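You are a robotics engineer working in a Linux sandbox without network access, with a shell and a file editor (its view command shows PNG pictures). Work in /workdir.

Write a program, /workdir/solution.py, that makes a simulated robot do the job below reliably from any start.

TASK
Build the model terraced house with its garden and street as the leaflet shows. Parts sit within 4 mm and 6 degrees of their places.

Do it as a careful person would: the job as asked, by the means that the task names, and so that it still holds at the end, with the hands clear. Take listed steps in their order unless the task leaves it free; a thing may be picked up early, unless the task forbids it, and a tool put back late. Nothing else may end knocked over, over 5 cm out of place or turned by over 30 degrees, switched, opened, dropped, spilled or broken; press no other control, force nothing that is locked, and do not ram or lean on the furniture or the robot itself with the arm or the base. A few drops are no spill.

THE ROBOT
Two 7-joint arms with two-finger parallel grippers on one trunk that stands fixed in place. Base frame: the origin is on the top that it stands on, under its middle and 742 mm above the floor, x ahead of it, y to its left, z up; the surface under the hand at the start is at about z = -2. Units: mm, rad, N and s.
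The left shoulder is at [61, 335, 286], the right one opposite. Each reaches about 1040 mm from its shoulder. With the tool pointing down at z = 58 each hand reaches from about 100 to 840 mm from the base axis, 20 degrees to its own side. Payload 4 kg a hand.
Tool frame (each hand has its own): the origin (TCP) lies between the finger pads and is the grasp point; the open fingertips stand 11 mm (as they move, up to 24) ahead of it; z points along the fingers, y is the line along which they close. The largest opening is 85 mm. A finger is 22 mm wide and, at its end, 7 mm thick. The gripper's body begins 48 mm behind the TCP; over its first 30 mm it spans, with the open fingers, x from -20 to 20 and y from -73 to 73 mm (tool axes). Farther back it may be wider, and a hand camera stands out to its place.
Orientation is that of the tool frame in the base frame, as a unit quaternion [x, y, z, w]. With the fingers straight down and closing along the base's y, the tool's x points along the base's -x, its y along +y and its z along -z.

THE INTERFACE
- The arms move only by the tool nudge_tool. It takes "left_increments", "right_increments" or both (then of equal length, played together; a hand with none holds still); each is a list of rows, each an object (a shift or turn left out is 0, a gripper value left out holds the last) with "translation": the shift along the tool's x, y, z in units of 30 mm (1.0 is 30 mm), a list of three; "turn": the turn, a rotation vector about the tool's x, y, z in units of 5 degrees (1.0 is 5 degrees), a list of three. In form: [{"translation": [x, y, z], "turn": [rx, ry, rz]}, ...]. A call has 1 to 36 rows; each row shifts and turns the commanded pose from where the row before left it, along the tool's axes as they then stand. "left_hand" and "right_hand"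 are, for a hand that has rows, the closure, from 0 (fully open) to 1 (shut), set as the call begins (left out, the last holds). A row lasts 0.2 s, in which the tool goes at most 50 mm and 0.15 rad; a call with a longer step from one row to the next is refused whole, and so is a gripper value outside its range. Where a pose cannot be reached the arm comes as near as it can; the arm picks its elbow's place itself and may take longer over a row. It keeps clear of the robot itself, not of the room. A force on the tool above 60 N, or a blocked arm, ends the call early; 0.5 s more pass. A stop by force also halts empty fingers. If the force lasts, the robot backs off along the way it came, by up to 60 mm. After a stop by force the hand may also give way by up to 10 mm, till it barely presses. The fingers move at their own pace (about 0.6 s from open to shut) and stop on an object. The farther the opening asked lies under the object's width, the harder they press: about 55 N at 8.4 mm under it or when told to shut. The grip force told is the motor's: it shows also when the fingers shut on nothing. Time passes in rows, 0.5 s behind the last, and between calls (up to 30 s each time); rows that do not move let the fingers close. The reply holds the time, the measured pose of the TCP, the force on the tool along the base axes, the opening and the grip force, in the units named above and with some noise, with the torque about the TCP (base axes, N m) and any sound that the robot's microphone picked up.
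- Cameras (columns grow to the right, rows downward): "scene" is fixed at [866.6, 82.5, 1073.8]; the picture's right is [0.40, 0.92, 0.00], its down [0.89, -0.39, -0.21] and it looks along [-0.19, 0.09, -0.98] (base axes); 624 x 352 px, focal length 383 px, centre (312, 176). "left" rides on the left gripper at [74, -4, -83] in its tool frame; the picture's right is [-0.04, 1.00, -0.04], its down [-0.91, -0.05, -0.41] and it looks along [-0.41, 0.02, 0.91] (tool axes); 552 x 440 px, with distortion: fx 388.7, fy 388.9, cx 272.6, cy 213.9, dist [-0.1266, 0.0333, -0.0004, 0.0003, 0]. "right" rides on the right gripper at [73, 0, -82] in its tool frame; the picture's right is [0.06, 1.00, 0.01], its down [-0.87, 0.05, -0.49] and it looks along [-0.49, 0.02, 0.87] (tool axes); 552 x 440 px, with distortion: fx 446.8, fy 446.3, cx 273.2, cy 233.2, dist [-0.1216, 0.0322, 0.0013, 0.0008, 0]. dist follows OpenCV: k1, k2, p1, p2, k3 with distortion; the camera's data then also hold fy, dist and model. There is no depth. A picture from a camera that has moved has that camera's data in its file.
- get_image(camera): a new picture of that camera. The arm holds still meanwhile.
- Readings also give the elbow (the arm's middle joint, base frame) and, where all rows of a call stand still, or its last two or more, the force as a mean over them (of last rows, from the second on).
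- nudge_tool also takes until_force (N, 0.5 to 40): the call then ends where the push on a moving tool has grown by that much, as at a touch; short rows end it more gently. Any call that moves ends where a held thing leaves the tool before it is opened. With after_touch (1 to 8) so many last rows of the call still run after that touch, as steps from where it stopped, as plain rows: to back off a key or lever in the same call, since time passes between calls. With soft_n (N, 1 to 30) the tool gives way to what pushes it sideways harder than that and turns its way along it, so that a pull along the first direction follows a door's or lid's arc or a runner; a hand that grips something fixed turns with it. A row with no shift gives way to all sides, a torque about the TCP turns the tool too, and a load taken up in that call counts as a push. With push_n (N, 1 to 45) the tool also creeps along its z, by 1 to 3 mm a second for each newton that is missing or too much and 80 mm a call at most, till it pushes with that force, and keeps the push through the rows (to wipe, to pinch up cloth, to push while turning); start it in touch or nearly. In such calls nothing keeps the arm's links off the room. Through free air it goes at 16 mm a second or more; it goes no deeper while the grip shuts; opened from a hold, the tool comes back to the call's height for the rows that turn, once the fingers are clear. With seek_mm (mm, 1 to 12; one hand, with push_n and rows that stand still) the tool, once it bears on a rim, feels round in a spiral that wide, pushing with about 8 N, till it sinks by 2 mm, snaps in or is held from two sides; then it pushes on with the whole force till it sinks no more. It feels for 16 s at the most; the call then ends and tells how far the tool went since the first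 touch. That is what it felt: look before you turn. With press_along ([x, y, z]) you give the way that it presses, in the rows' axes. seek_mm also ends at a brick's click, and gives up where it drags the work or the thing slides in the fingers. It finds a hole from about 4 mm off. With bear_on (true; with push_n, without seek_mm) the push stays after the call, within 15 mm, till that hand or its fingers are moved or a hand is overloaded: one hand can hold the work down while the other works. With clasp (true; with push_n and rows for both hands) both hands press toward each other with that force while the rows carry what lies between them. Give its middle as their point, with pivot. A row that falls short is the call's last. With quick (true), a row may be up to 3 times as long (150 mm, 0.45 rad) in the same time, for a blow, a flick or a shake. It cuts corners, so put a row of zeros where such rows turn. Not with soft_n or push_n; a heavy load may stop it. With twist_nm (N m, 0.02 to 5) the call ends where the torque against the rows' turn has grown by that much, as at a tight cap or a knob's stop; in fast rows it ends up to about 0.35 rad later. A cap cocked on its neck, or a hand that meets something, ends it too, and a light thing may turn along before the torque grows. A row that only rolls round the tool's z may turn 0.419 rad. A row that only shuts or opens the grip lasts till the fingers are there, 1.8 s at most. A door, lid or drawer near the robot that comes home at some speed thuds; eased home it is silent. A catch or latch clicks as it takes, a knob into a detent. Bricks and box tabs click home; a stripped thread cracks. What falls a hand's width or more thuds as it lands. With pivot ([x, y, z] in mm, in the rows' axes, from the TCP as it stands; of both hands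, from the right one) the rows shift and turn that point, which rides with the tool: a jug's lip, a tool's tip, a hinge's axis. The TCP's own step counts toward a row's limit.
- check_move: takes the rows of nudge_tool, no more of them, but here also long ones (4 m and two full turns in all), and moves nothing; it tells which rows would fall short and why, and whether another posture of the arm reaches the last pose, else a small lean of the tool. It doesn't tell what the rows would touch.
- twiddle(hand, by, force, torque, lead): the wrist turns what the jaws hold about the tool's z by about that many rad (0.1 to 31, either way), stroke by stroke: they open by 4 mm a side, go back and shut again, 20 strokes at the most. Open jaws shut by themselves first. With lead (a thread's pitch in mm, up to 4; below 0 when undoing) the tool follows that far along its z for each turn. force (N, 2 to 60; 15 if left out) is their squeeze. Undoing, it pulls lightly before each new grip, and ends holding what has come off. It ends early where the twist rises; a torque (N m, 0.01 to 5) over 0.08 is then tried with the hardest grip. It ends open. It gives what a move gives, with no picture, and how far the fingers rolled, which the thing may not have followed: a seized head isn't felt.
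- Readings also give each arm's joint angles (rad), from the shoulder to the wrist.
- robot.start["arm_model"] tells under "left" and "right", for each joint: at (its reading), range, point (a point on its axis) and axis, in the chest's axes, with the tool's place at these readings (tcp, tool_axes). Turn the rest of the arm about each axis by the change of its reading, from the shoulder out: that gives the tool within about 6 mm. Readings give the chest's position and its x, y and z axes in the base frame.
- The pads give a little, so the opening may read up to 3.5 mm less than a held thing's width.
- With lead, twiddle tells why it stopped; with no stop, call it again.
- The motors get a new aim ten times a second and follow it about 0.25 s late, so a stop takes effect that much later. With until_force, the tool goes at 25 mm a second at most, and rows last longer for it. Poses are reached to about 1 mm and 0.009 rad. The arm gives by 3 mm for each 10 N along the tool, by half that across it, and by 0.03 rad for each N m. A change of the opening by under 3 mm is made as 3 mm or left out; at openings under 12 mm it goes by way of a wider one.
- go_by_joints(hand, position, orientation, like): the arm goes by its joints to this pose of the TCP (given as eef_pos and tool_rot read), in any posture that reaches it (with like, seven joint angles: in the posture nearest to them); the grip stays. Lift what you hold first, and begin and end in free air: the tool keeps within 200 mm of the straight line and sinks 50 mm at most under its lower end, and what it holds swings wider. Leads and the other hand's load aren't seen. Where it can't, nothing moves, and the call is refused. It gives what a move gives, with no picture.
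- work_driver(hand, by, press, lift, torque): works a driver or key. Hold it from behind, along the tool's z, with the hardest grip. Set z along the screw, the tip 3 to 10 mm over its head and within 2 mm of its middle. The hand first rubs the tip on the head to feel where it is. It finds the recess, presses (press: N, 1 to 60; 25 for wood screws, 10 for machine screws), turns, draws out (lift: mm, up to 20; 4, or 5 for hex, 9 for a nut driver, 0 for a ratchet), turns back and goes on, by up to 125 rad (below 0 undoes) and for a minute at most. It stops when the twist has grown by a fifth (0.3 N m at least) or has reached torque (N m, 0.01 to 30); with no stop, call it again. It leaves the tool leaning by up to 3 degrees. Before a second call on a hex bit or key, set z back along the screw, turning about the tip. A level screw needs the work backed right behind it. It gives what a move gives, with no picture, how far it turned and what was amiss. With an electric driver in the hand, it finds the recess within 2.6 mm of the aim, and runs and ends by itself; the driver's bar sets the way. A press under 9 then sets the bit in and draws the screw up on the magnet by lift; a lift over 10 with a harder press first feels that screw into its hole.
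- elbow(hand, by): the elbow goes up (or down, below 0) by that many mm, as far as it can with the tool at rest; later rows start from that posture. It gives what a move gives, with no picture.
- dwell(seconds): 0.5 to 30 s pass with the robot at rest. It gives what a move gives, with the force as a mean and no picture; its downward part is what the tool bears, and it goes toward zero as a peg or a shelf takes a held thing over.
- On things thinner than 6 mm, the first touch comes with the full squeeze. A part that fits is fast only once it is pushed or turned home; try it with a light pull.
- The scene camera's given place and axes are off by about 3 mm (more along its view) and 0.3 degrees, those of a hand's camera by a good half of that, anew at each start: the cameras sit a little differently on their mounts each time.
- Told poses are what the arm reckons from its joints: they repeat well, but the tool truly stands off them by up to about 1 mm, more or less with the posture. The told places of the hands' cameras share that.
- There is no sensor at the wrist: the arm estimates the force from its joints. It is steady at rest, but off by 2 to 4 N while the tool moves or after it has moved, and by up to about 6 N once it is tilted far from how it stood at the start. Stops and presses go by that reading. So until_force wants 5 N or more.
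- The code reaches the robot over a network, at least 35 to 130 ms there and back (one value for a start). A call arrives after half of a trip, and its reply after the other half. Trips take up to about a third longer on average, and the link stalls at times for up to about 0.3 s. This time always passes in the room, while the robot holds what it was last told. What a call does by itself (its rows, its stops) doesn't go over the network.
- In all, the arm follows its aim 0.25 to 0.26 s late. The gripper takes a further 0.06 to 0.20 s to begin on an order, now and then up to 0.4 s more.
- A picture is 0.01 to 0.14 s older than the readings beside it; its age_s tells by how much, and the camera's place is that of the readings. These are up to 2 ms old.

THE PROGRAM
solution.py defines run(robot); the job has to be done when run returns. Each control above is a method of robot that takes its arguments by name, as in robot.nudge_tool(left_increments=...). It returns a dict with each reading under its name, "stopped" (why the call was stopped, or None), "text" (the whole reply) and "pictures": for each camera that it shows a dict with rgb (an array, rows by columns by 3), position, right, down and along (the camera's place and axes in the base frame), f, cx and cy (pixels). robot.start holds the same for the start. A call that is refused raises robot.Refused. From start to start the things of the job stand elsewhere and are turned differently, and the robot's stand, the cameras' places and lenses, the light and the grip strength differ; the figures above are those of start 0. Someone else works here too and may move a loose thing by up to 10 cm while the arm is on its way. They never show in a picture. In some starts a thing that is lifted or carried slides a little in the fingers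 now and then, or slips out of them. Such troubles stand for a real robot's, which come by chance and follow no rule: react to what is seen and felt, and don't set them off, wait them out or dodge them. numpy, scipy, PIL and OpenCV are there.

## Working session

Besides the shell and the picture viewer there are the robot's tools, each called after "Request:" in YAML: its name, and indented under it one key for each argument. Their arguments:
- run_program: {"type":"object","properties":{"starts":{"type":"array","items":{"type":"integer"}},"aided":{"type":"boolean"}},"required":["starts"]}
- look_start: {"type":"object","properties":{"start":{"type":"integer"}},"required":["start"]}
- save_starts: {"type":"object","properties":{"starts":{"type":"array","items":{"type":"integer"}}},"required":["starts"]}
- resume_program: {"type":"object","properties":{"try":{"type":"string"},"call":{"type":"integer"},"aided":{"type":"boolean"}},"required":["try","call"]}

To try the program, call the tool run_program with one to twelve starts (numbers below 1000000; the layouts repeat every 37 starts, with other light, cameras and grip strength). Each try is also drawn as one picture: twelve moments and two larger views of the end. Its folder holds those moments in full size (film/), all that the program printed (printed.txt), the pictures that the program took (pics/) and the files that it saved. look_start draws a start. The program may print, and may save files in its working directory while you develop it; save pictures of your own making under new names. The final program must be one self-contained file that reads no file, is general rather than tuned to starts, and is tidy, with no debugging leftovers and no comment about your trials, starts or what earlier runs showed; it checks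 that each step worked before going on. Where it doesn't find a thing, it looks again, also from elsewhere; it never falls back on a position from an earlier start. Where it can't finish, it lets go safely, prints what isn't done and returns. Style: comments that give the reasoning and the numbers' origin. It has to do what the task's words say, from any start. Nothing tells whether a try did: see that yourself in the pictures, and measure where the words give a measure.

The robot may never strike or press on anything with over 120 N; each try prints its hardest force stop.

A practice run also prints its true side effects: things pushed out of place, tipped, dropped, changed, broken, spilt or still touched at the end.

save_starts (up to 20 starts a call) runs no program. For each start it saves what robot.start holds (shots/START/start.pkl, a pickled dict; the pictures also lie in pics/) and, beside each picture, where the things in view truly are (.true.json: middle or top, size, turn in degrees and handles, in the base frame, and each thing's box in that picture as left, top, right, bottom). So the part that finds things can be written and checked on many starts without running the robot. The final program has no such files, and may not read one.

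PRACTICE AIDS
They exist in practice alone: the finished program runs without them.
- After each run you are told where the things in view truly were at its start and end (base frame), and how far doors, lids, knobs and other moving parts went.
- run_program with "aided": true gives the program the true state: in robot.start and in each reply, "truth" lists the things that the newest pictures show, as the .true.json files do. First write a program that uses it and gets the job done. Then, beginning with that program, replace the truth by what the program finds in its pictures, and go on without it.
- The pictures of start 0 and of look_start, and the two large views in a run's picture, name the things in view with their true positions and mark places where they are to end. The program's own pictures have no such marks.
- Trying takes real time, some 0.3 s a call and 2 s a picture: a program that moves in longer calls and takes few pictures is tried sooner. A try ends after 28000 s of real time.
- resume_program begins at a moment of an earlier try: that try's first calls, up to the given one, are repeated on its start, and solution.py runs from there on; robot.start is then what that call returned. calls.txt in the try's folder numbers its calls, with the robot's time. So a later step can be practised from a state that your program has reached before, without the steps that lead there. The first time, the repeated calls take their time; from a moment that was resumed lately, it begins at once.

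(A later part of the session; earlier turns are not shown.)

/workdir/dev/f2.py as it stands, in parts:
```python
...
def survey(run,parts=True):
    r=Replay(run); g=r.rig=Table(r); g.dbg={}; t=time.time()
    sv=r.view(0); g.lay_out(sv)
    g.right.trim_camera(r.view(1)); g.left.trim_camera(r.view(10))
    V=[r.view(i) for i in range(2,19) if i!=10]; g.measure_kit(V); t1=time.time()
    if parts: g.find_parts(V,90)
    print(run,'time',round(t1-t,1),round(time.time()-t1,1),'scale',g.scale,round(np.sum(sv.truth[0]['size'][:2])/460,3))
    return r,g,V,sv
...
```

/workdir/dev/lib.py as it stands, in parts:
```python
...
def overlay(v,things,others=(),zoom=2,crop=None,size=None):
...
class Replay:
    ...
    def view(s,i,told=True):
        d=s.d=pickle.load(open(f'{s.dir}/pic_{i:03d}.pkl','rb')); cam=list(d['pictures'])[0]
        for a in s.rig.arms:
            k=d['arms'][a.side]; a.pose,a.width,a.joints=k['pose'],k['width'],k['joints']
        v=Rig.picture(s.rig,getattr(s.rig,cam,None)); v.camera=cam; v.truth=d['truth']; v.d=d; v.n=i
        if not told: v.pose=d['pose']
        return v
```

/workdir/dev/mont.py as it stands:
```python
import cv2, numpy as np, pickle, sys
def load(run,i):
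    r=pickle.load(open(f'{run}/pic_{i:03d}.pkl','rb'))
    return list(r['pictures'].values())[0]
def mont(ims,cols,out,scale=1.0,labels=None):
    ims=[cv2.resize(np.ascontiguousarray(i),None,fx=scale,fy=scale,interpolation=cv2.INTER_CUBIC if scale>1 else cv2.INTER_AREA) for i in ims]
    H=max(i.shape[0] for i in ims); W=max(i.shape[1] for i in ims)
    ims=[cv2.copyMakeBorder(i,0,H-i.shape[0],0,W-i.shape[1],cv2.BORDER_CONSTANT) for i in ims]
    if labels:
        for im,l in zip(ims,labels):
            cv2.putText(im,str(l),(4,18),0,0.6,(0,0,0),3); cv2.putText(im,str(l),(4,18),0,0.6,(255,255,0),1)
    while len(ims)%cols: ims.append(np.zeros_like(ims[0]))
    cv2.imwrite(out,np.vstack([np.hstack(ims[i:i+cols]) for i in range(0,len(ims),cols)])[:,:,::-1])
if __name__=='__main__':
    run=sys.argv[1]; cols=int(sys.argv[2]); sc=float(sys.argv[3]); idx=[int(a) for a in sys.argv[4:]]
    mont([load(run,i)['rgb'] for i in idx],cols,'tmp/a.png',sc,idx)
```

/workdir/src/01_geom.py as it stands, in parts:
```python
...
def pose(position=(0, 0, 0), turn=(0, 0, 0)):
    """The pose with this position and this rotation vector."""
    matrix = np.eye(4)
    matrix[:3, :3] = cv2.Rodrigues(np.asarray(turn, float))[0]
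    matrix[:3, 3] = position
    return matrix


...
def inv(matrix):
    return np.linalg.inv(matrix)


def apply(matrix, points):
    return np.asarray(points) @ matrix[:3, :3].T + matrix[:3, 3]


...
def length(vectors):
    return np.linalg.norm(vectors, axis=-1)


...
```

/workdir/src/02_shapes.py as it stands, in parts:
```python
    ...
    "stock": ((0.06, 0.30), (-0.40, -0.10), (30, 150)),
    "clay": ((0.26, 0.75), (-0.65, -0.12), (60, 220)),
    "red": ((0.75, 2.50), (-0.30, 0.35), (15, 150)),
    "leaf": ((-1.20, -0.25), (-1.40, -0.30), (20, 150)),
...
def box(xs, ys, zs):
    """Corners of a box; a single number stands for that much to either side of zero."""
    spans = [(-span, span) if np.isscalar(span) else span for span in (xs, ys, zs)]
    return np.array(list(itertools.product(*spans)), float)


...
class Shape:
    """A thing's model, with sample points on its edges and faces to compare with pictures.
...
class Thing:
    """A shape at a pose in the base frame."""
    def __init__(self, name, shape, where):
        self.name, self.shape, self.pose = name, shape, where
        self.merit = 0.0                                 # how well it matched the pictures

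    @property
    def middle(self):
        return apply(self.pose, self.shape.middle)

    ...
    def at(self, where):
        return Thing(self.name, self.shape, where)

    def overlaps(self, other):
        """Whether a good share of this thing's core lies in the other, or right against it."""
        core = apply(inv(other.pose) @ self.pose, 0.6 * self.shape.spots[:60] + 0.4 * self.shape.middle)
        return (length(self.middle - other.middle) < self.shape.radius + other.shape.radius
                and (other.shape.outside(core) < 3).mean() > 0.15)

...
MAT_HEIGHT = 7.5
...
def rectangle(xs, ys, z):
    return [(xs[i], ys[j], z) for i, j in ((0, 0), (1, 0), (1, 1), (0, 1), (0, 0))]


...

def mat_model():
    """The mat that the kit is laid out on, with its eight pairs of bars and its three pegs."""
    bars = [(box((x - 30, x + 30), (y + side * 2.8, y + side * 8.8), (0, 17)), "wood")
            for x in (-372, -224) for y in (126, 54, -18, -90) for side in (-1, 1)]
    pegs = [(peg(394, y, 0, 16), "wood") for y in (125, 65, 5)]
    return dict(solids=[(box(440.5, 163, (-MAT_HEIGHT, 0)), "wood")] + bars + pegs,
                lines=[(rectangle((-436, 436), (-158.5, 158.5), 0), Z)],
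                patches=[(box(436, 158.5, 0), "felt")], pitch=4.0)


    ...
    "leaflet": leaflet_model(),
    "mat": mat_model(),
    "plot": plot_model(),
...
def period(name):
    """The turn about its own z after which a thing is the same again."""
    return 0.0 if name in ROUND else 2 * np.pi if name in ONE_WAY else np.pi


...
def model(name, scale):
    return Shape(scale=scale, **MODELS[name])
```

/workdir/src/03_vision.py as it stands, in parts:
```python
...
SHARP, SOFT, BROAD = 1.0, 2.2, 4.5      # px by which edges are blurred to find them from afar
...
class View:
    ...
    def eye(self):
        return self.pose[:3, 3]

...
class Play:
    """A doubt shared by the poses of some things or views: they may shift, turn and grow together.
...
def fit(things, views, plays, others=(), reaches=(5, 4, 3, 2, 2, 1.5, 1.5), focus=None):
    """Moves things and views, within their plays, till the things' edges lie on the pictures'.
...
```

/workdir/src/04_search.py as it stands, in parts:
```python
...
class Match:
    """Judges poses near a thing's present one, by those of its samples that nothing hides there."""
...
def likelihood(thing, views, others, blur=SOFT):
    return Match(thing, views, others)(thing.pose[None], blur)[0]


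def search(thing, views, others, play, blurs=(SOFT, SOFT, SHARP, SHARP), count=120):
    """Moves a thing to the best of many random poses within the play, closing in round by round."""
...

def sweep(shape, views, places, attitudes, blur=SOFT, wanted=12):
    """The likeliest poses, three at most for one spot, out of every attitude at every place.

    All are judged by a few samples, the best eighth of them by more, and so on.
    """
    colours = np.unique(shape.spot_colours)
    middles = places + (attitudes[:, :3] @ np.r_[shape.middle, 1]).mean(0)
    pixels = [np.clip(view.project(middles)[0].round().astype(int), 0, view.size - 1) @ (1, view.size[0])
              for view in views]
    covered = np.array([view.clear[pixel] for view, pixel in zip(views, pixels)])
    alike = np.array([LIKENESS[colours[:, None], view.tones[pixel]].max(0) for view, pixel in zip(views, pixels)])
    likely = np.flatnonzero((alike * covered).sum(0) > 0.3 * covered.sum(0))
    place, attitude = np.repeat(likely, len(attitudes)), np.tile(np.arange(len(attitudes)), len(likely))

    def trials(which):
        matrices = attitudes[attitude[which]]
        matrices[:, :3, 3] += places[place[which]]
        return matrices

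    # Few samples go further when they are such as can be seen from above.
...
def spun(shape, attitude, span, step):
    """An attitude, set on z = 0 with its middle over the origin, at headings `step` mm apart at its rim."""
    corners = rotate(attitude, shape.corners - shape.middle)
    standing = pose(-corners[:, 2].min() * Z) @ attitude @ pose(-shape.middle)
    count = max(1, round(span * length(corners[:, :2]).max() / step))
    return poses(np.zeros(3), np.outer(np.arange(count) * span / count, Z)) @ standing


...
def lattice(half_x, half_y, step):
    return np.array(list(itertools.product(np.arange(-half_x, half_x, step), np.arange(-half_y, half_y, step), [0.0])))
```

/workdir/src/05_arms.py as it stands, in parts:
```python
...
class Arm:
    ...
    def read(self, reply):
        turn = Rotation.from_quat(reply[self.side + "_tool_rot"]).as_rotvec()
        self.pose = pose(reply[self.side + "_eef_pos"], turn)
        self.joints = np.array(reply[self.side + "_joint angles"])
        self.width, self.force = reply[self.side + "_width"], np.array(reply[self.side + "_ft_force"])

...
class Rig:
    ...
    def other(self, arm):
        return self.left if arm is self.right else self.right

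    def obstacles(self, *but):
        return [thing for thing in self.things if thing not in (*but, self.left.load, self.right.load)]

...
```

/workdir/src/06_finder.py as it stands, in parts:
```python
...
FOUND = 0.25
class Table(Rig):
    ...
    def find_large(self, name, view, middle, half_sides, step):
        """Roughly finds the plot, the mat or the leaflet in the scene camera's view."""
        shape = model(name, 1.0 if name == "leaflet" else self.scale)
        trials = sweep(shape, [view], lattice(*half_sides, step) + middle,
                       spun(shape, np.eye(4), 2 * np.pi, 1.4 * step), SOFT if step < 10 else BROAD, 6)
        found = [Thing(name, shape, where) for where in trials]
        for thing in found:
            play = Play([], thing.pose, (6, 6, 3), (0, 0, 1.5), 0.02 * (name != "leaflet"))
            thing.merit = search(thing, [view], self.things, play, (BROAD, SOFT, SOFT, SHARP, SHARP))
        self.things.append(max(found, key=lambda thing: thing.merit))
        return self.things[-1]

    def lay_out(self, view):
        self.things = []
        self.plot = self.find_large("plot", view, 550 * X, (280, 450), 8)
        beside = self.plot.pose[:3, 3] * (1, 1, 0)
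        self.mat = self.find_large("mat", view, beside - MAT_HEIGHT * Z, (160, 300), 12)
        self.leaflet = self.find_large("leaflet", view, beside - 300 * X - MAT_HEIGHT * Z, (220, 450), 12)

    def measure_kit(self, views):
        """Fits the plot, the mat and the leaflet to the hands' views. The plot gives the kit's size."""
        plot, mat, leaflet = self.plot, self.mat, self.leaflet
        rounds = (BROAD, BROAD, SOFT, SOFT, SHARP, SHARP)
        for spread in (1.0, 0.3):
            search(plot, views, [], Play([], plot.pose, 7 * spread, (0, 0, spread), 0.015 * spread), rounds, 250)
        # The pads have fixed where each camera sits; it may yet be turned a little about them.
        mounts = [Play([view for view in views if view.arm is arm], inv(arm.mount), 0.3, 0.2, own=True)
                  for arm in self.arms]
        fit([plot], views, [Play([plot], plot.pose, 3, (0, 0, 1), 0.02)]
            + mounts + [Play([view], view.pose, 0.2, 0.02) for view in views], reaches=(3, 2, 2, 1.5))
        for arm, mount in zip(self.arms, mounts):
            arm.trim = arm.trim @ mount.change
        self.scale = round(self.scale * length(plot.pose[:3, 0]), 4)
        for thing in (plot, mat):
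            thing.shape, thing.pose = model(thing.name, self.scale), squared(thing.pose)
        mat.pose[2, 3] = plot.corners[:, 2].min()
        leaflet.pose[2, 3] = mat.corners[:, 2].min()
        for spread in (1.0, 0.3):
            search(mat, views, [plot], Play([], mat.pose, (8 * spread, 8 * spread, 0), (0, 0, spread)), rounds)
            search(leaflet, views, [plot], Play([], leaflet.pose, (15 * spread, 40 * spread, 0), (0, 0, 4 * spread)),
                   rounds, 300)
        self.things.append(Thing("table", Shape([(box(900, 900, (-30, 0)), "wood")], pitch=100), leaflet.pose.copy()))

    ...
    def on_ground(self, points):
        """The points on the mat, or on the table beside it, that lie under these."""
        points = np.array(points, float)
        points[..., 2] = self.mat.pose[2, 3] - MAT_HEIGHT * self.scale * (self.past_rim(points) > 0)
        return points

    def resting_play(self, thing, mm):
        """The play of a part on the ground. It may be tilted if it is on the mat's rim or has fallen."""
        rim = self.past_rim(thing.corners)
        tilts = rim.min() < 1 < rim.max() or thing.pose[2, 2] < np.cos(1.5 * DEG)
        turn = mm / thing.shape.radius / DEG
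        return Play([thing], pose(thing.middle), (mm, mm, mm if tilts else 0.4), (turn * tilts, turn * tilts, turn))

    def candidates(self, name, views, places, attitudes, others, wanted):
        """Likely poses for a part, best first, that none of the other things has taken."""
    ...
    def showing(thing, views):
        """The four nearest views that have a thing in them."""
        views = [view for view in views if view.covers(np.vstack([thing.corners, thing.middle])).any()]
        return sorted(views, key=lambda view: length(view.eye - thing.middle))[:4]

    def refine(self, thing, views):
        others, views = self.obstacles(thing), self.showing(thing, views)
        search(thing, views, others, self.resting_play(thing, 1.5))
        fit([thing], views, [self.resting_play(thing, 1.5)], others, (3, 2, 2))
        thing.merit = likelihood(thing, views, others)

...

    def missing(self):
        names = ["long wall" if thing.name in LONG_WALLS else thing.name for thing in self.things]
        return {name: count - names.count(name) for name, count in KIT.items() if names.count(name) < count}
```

View /workdir/tmp/a.png

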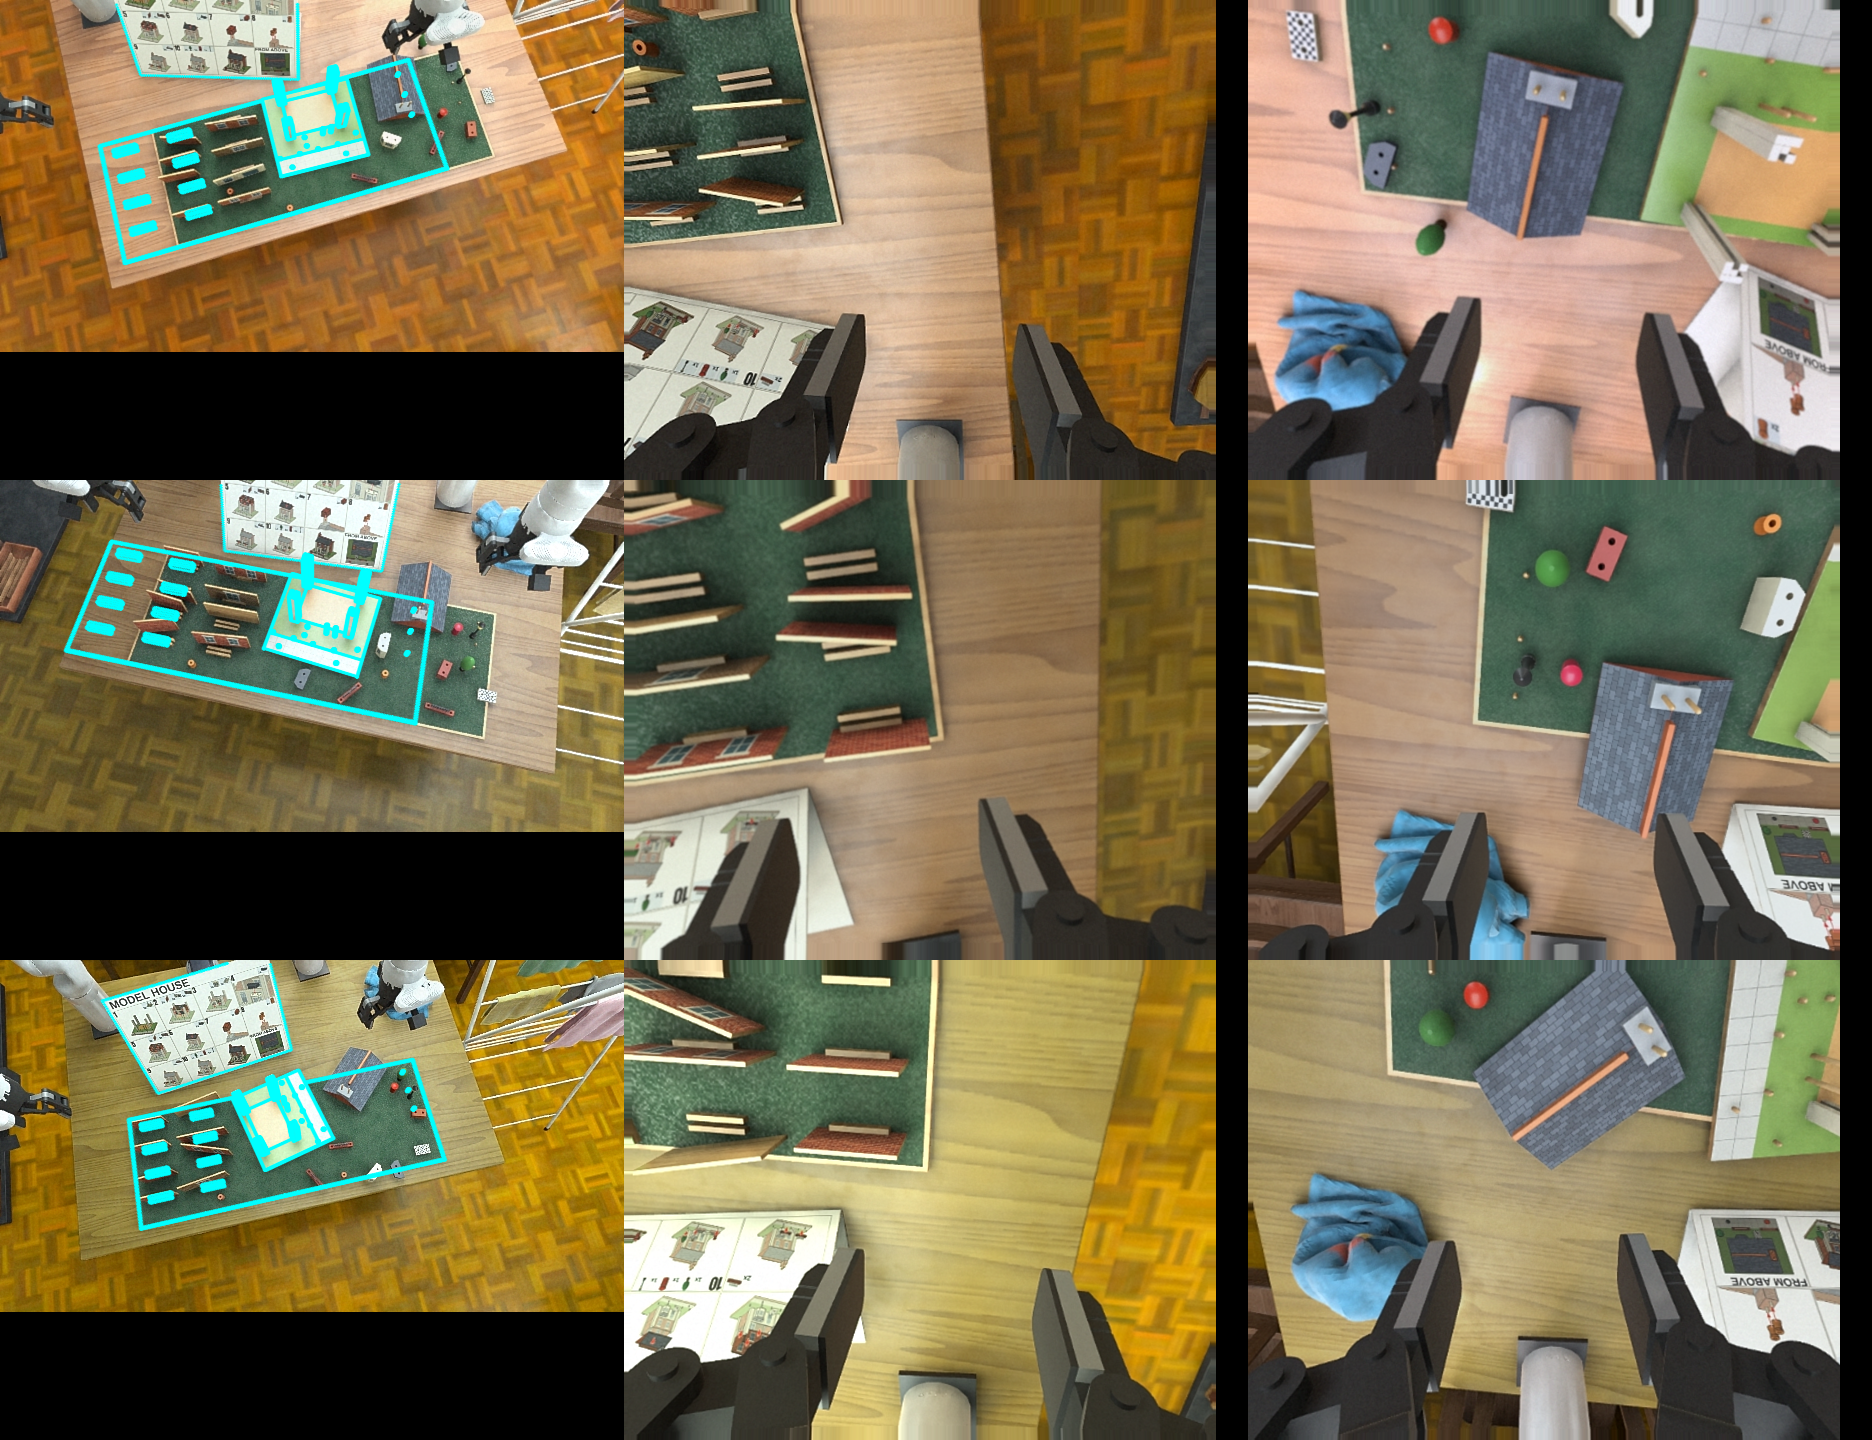

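```bash
cd /workdir && export OMP_NUM_THREADS=1 && python3 - <<'E'
import re
p='src/02_shapes.py'; s=open(p).read()
s=s.replace('''def mat_model():
    """The mat that the kit is laid out on, with its eight pairs of bars and its three pegs."""''','''def mat_model(fittings):
    """The mat that the kit is laid out on; its fittings are eight pairs of bars and three pegs."""''')
s=s.replace('''"wood")] + bars + pegs,
                lines=[(rectangle((-436''','''"wood")] + (bars + pegs if fittings else []),
                lines=[(rectangle((-436''')
s=s.replace('''    "mat": mat_model(),''','''    "bare mat": mat_model(False),
    "mat": mat_model(True),''')
s=s.replace('"red": ((0.75, 2.50), (-0.30, 0.35), (15, 150)),','"red": ((0.70, 2.50), (-0.70, 0.60), (15, 160)),')
s=s.replace('"clay": ((0.26, 0.75), (-0.65, -0.12), (60, 220)),','"clay": ((0.26, 0.75), (-0.85, -0.12), (45, 220)),')
open(p,'w').write(s)
p='src/06_finder.py'; s=open(p).read()
s=s.replace('''self.mat = self.find_large("mat", view, beside - MAT_HEIGHT * Z, (160, 300), 12)''','''self.mat = self.find_large("bare mat", view, beside - MAT_HEIGHT * Z, (160, 300), 12)''')
s=s.replace("spun(shape, np.eye(4), 2 * np.pi, 1.4 * step)","spun(shape, np.eye(4), period(name), 1.4 * step)")
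s=s.replace('''        self.things.append(Thing("table"''','''        mat.name, mat.shape = "mat", model("mat", self.scale)
        mat.pose = max(mat.pose, mat.pose @ pose(turn=np.pi * Z), key=lambda way: likelihood(mat.at(way), views, [plot]))
        search(mat, views, [plot], Play([], mat.pose, (1.5, 1.5, 0), (0, 0, 0.2)))
        self.things.append(Thing("table"''')
open(p,'w').write(s)
E
cd dev && cat > k4.py <<'E'
from f2 import *
# cache: surveys without parts
for st in sys.argv[1:]:
    r,g,V,sv=survey(f'008_start{st}',False)
    print('   plot in mat',apply(inv(g.mat.pose),g.plot.pose[:3,3]),np.array([t.merit for t in g.things]),np.array([likelihood(t,V,g.things[:3]) for t in g.things[:3]]))
    pickle.dump(([(t.name,t.pose) for t in g.things],g.scale,[a.trim for a in g.arms]),open(f'../tmp/k{st}.pkl','wb'))
E
(python3 k4.py 37 38 39 40 41 42 > ../tmp/o1 2>&1 & python3 k4.py 43 44 45 46 47 48 > ../tmp/o2 2>&1; wait); cat ../tmp/o1 ../tmp/o2
```

```text
008_start37 time 5.1 0.0 scale 0.9925 0.991
   plot in mat [-1.41 25.24  9.93] [0.27 0.45 0.59 0.  ] [0.68 0.57 0.6 ]
008_start38 time 4.6 0.0 scale 0.9362 0.937
   plot in mat [16.7  33.67  9.36] [0.24 0.37 0.48 0.  ] [0.68 0.52 0.64]
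008_start39 time 4.8 0.0 scale 0.946 0.946
   plot in mat [173.04  44.99   9.46] [0.25 0.27 0.45 0.  ] [0.66 0.27 0.66]
008_start40 time 4.7 0.0 scale 0.9632 0.963
   plot in mat [ 2.07 17.72  9.63] [0.23 0.41 0.53 0.  ] [0.57 0.58 0.75]
008_start41 time 4.8 0.0 scale 0.9404 0.941
   plot in mat [14.71 38.21  9.4 ] [0.31 0.2  0.53 0.  ] [0.67 0.57 0.7 ]
008_start42 time 4.9 0.0 scale 0.9962 0.996
   plot in mat [223.34  34.93   9.96] [0.3  0.27 0.62 0.  ] [0.66 0.27 0.67]
008_start43 time 5.1 0.0 scale 0.9891 0.989
   plot in mat [113.43  39.67   9.89] [0.26 0.27 0.52 0.  ] [0.66 0.21 0.75]
008_start44 time 5.3 0.0 scale 0.9279 0.926
   plot in mat [115.1   28.73   9.28] [0.29 0.26 0.57 0.  ] [0.59 0.25 0.63]
008_start45 time 4.9 0.0 scale 0.9434 0.943
   plot in mat [-3.06 35.72  9.43] [0.28 0.38 0.53 0.  ] [0.64 0.57 0.72]
008_start46 time 4.7 0.0 scale 0.9774 0.976
   plot in mat [ 7.56 42.21  9.77] [0.23 0.47 0.45 0.  ] [0.71 0.59 0.78]
008_start47 time 4.7 0.0 scale 0.9631 0.963
   plot in mat [-21.98  35.93   9.63] [0.21 0.4  0.49 0.  ] [0.67 0.48 0.69]
008_start48 time 4.8 0.0 scale 0.9791 0.978
   plot in mat [ 4.56 61.87  9.79] [0.24 0.44 0.5  0.  ] [0.62 0.54 0.69]
```

```bash
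cd /workdir && export OMP_NUM_THREADS=1 && python3 - <<'E'
p='src/04_search.py'; s=open(p).read()
s=s.replace('''def sweep(shape, views, places, attitudes, blur=SOFT, wanted=12):
    """The likeliest poses, three at most for one spot, out of every attitude at every place.

    All are judged by a few samples, the best eighth of them by more, and so on.
''','''def sweep(shape, views, places, attitudes, blur=SOFT, wanted=12, middle_shows=True):
    """The likeliest poses, three at most for one spot, out of every attitude at every place.

    Places whose middle has none of the shape's colours drop out first. The rest are judged by a
    few samples, the best eighth of them by more, and so on.
''')
s=s.replace("(alike * covered).sum(0) > 0.3 * covered.sum(0))","covered.any(0) & ((alike * covered).sum(0) >= 0.3 * middle_shows * covered.sum(0)))")
open(p,'w').write(s)
p='src/06_finder.py'; s=open(p).read()
s=s.replace('''        trials = sweep(shape, [view], lattice(*half_sides, step) + middle,
                       spun(shape, np.eye(4), period(name), 1.4 * step), SOFT if step < 10 else BROAD, 6)''','''        trials = sweep(shape, [view], lattice(*half_sides, step) + middle, spun(shape, np.eye(4), period(name), 1.4 * step),
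                       SOFT if step < 10 else BROAD, wanted=8, middle_shows=name == "leaflet")''')
open(p,'w').write(s)
E
cd dev; (python3 k4.py 37 38 39 40 41 42 > ../tmp/o1 2>&1 & python3 k4.py 43 44 45 46 47 48 > ../tmp/o2 2>&1; wait); cat ../tmp/o1 ../tmp/o2
```

```text
008_start37 time 5.3 0.0 scale 0.9925 0.991
   plot in mat [-1.58 25.11  9.93] [0.27 0.46 0.59 0.  ] [0.68 0.56 0.6 ]
008_start38 time 5.0 0.0 scale 0.9362 0.937
   plot in mat [16.7  33.67  9.36] [0.24 0.37 0.48 0.  ] [0.68 0.52 0.64]
008_start39 time 5.1 0.0 scale 0.946 0.946
   plot in mat [-7.26 45.1   9.46] [0.25 0.37 0.45 0.  ] [0.66 0.52 0.66]
008_start40 time 4.6 0.0 scale 0.9632 0.963
   plot in mat [ 1.97 17.68  9.63] [0.23 0.43 0.53 0.  ] [0.57 0.58 0.75]
008_start41 time 4.9 0.0 scale 0.9404 0.941
   plot in mat [14.71 38.21  9.4 ] [0.31 0.2  0.53 0.  ] [0.67 0.57 0.7 ]
008_start42 time 5.0 0.0 scale 0.9962 0.996
   plot in mat [-21.36  34.44   9.96] [0.3  0.4  0.62 0.  ] [0.66 0.56 0.67]
008_start43 time 5.2 0.0 scale 0.9891 0.989
   plot in mat [12.67 39.47  9.89] [0.26 0.42 0.52 0.  ] [0.66 0.55 0.75]
008_start44 time 5.1 0.0 scale 0.9279 0.926
   plot in mat [23.63 28.75  9.28] [0.29 0.41 0.57 0.  ] [0.59 0.53 0.63]
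008_start45 time 5.5 0.0 scale 0.9434 0.943
   plot in mat [-3.06 35.72  9.43] [0.28 0.38 0.53 0.  ] [0.64 0.57 0.72]
008_start46 time 4.8 0.0 scale 0.9774 0.976
   plot in mat [ 7.45 42.27  9.77] [0.23 0.48 0.45 0.  ] [0.71 0.59 0.78]
008_start47 time 4.8 0.0 scale 0.9631 0.963
   plot in mat [-21.98  35.93   9.63] [0.21 0.4  0.49 0.  ] [0.67 0.48 0.69]
008_start48 time 4.8 0.0 scale 0.9791 0.978
   plot in mat [ 4.56 61.87  9.79] [0.24 0.44 0.5  0.  ] [0.62 0.54 0.69]
```

```bash
cd /workdir && export OMP_NUM_THREADS=1 && python3 - <<'E'
p='src/06_finder.py'; s=open(p).read()
a=s.index('    def refine('); b=s.index('    def missing(')
s=s[:a]+'''    def judge(self, thing, views):
        """Notes and returns how well a thing matches the views, given what else stands around."""
        match = Match(thing, self.showing(thing, views), self.obstacles(thing))
        thing.merit = (match(thing.pose[None], SHARP)[0] + match(thing.pose[None], SOFT)[0]) / 2
        return thing.merit

    def refine(self, thing, views):
        others, views = self.obstacles(thing), self.showing(thing, views)
        # A long part matches fairly well all along its length, so that way is searched most widely.
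        sliding = (thing.shape.high - thing.shape.low) * 0.1 * (np.abs(thing.pose[2, :3]) < 0.3)
        search(thing, views, others, Play([], thing.pose, sliding, 0), (SOFT, SOFT, SHARP), 60)
        search(thing, views, others, self.resting_play(thing, 1.5))
        fit([thing], views, [self.resting_play(thing, 1.5)], others, (3, 2, 2))
        return self.judge(thing, views)

    def free(self, thing, *but):
        return not any(thing.overlaps(other) for other in self.obstacles(*but) if other.name not in ("mat", "table"))

    def best_of(self, found, views):
        """The candidate that matches best once refined. Only those that stand a chance are refined."""
        found = [thing for thing in found if self.free(thing)]
        best = None
        for thing in sorted(found, key=lambda thing: -thing.merit):
            if best and thing.merit < best.merit - 0.08:
                break
            (self.judge if thing.refined else self.refine)(thing, views)
            thing.refined = True
            if self.free(thing) and not (best and best.merit > thing.merit):
                best = thing
        return best

    def find_parts(self, views, beyond):
        """Looks for the parts not found yet, on the mat and so far beyond it."""
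        places = self.on_ground(apply(self.mat.pose, lattice(*(self.mat.shape.high[:2] + beyond), 4)))
        for name, count in self.missing().items():
            found = self.candidates(name, views, places, [np.eye(4)], self.things, 4 + 5 * count)
            dbg = self.dbg[name] = []
            for _ in range(count):
                best = self.best_of(found, views)
                dbg.append(best.merit if best else 0)
                if best and best.merit > FOUND:
                    self.things.append(best)
            best = self.best_of(found, views); dbg.append(best.merit if best else 0)

'''+s[b:]
open(p,'w').write(s)
p='src/02_shapes.py'; s=open(p).read()
s=s.replace('''        self.merit = 0.0                                 # how well it matched the pictures
''','''        self.merit, self.refined = 0.0, False            # how well it matched the pictures
''')
open(p,'w').write(s)
E
cd dev; (python3 f2.py a 37 38 39 40 41 42 > ../tmp/o1 2>&1 & python3 f2.py b 43 44 45 46 47 48 > ../tmp/o2 2>&1; wait); cat ../tmp/o1 ../tmp/o2
```

```text
008_start37 time 4.8 21.5 scale 0.9925 0.991
   roof:.58/.00 long wa:.57/.45 plain w:.62/.00 bay win:.71/.24 bay roo:.73/.22 railing:.60/.00 pillar :.46/.03 stack:.80/.00 path:.67/.11 tree:.53/.09 lamp:.29/.02 pot:.62/.13
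008_start38 time 4.8 22.1 scale 0.9362 0.937
  OFF railing [639. 339.  14.] [-1.46 -0.05  2.75] 0.2 0.0 0 0.63
   roof:.58/.00 long wa:.79/.76 plain w:.75/.55 bay win:.74/.25 bay roo:.72/.00 railing:.57/.13 pillar :.48/.01 stack:.73/.18 path:.68/.00 tree:.48/.10 lamp:.34/.07 pot:.63/.22
008_start39 time 5.3 31.8 scale 0.946 0.946
   roof:.56/.04 long wa:.78/.54 plain w:.72/.41 bay win:.78/.19 bay roo:.62/.25 railing:.58/.28 pillar :.47/.01 stack:.68/.21 path:.50/.21 tree:.53/.02 lamp:.29/.04 pot:.61/.20
008_start40 time 4.6 29.3 scale 0.9632 0.963
   roof:.48/.00 long wa:.71/.56 plain w:.70/.44 bay win:.72/.40 bay roo:.60/.20 railing:.65/.30 pillar :.31/.01 stack:.78/.31 path:.66/.23 tree:.58/.02 lamp:.26/.06 pot:.62/.22
008_start41 time 5.2 31.8 scale 0.9404 0.941
  OFF door wall [574. -54.  32.] [44.44 -0.34 -0.65] 6.0 0.0 0 0.78
   roof:.68/.00 long wa:.70/.69 plain w:.64/.00 bay win:.75/.25 bay roo:.71/.24 railing:.47/.00 pillar :.46/.03 stack:.71/.19 path:.63/.00 tree:.57/.02 lamp:.33/.06 pot:.57/.14
008_start42 time 5.2 39.3 scale 0.9962 0.996
  OFF railing [734. 142.  21.] [0.02 0.8  0.55] 0.3 9.5 0 0.6
   roof:.56/.07 long wa:.63/.59 plain w:.72/.47 bay win:.82/.28 bay roo:.74/.29 railing:.60/.33 pillar :.42/.17 stack:.77/.26 path:.71/.00 tree:.53/.03 lamp:.31/.07 pot:.65/.17
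008_start43 time 4.6 23.1 scale 0.9891 0.989
  OFF roof [404. 273.  45.] [1.85 0.3  3.12] 0.1 1.3 0 0.54
   roof:.54/.10 long wa:.67/.54 plain w:.67/.80 bay win:.81/.20 bay roo:.65/.32 railing:.63/.00 pillar :.36/.02 stack:.72/.00 path:.67/.25 tree:.43/.07 lamp:.29/.03 pot:.60/.12
008_start44 time 5.1 35.4 scale 0.9279 0.926
   roof:.60/.05 long wa:.73/.56 plain w:.69/.44 bay win:.80/.31 bay roo:.74/.00 railing:.48/.30 pillar :.35/.08 stack:.72/.32 path:.44/.37 tree:.49/.02 lamp:.27/.10 pot:.55/.20
008_start45 time 5.1 30.2 scale 0.9434 0.943
  OFF path [503. 492.  10.] [ 0.58 -0.39 -0.13] 0.4 5.8 0 0.65
   roof:.60/.09 long wa:.76/.84 plain w:.69/.75 bay win:.72/.00 bay roo:.72/.00 railing:.56/.39 pillar :.49/.03 stack:.74/.27 path:.65/.15 tree:.50/.07 lamp:.27/.03 pot:.61/.20
008_start46 time 5.0 29.8 scale 0.9774 0.976
  OFF window wall [517. -76.  37.] [-84.57  21.93  -1.27] -13.9 0.0 0 0.69
   roof:.60/.00 long wa:.58/.55 plain w:.62/.40 bay win:.77/.00 bay roo:.75/.00 railing:.60/.25 pillar :.42/.04 stack:.77/.20 path:.65/.22 tree:.59/.02 lamp:.31/.06 pot:.64/.17
008_start47 time 5.1 28.9 scale 0.9631 0.963
  OFF plain wall [ 479. -268.   39.] [55.16 -1.32 -0.94] 5.6 0.0 0 0.74
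   roof:.54/.04 long wa:.73/.58 plain w:.74/.80 bay win:.72/.30 bay roo:.64/.00 railing:.55/.39 pillar :.44/.07 stack:.62/.22 path:.58/.00 tree:.44/.06 lamp:.26/.05 pot:.68/.15
008_start48 time 5.1 23.8 scale 0.9791 0.978
  OFF door wall [ 434. -127.   32.] [95.2  -3.66 -0.02] -11.2 0.0 0 0.7
   roof:.61/.00 long wa:.70/.61 plain w:.52/.51 bay win:.78/.34 bay roo:.68/.29 railing:.58/.00 pillar :.39/.00 stack:.72/.00 path:.70/.00 tree:.44/.11 lamp:.30/.04 pot:.60/.11
```

```bash
cd /workdir/dev && export OMP_NUM_THREADS=1 && cat >> lib.py <<'E'
def world(st,pre='w'):
    r=Replay(f'008_start{st}'); g=r.rig=TOP(r); g.dbg={}
    W,g.scale,trims=pickle.load(open(f'/workdir/tmp/{pre}{st}.pkl','rb'))
    for a,t in zip(g.arms,trims): a.trim=t
    g.things=[Thing(n,Shape([(box(900, 900, (-30, 0)), "wood")], pitch=100) if n=='table' else model(n,1.0 if n=='leaflet' else g.scale),p) for n,p in W]
    g.plot,g.mat,g.leaflet=g.things[:3]
    V=[r.view(i) for i in range(2,19) if i!=10]
    return r,g,V
TOP=Table
E
cat > k5.py <<'E'
from lib import *
ims=[]
for st,c in ((41,(618,-54)),(47,(534,-269)),(48,(529,-130)),(46,(432,-54))):
    r,g,V=world(st); t=min(g.things[4:],key=lambda t:length(t.middle[:2]-c))
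    ims+=[overlay(v,[t],g.things,crop=t,size=400) for v in g.showing(t,V)]
mont(ims,4,'../tmp/a.png')
E
python3 k5.py
```

```text
(no output)
```

View /workdir/tmp/a.png

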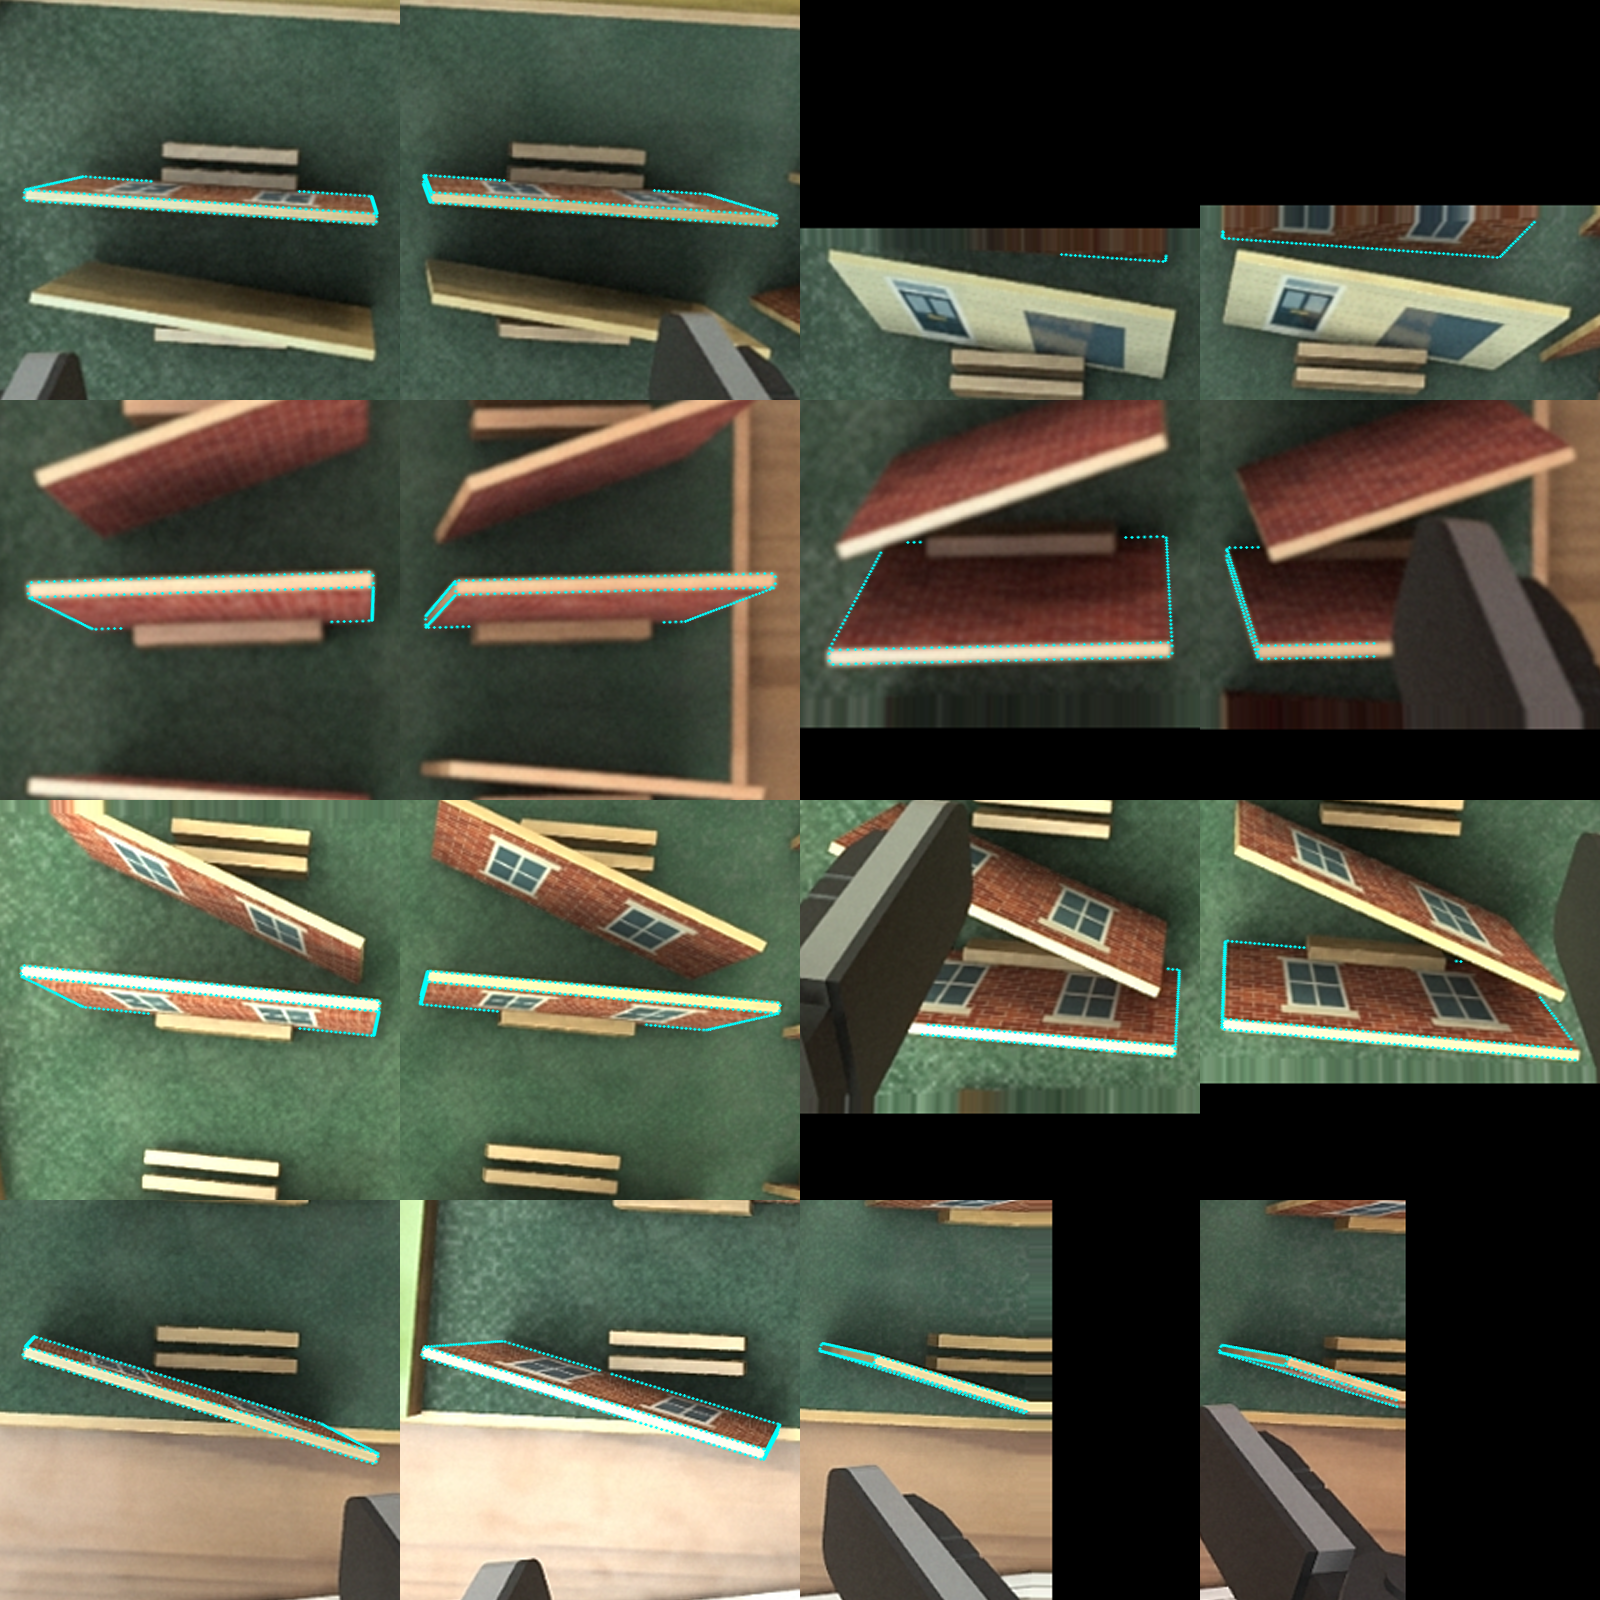

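```bash
cd /workdir/dev && export OMP_NUM_THREADS=1 && cat > k5.py <<'E'
from lib import *
ims=[]
for st in sys.argv[1:]:
    r,g,V=world(st); C=np.array([t['centre'] for v in V for t in v.truth if 'wall' in t['name']])
    for t in g.things:
        if 'wall' in t.name and length(C-t.middle).min()>5:
            print(st,t.name,t.middle,g.judge(t,V))
            ims+=([overlay(v,[t],g.things,crop=t,size=400) for v in g.showing(t,V)]+[np.zeros((400,400,3),np.uint8)]*4)[:4]
mont(ims,4,'../tmp/a.png')
E
python3 k5.py 41 46 47 48
```

```text
41 long wall [ 687.62 -117.25   40.92] 0.8264246839094602
46 long wall [743.2  170.66  36.26] 0.5583028933493233
47 plain wall [729.78 -43.    39.86] 0.7810037730054135
48 long wall [749.32  24.32  35.33] 0.7611238532130311
```

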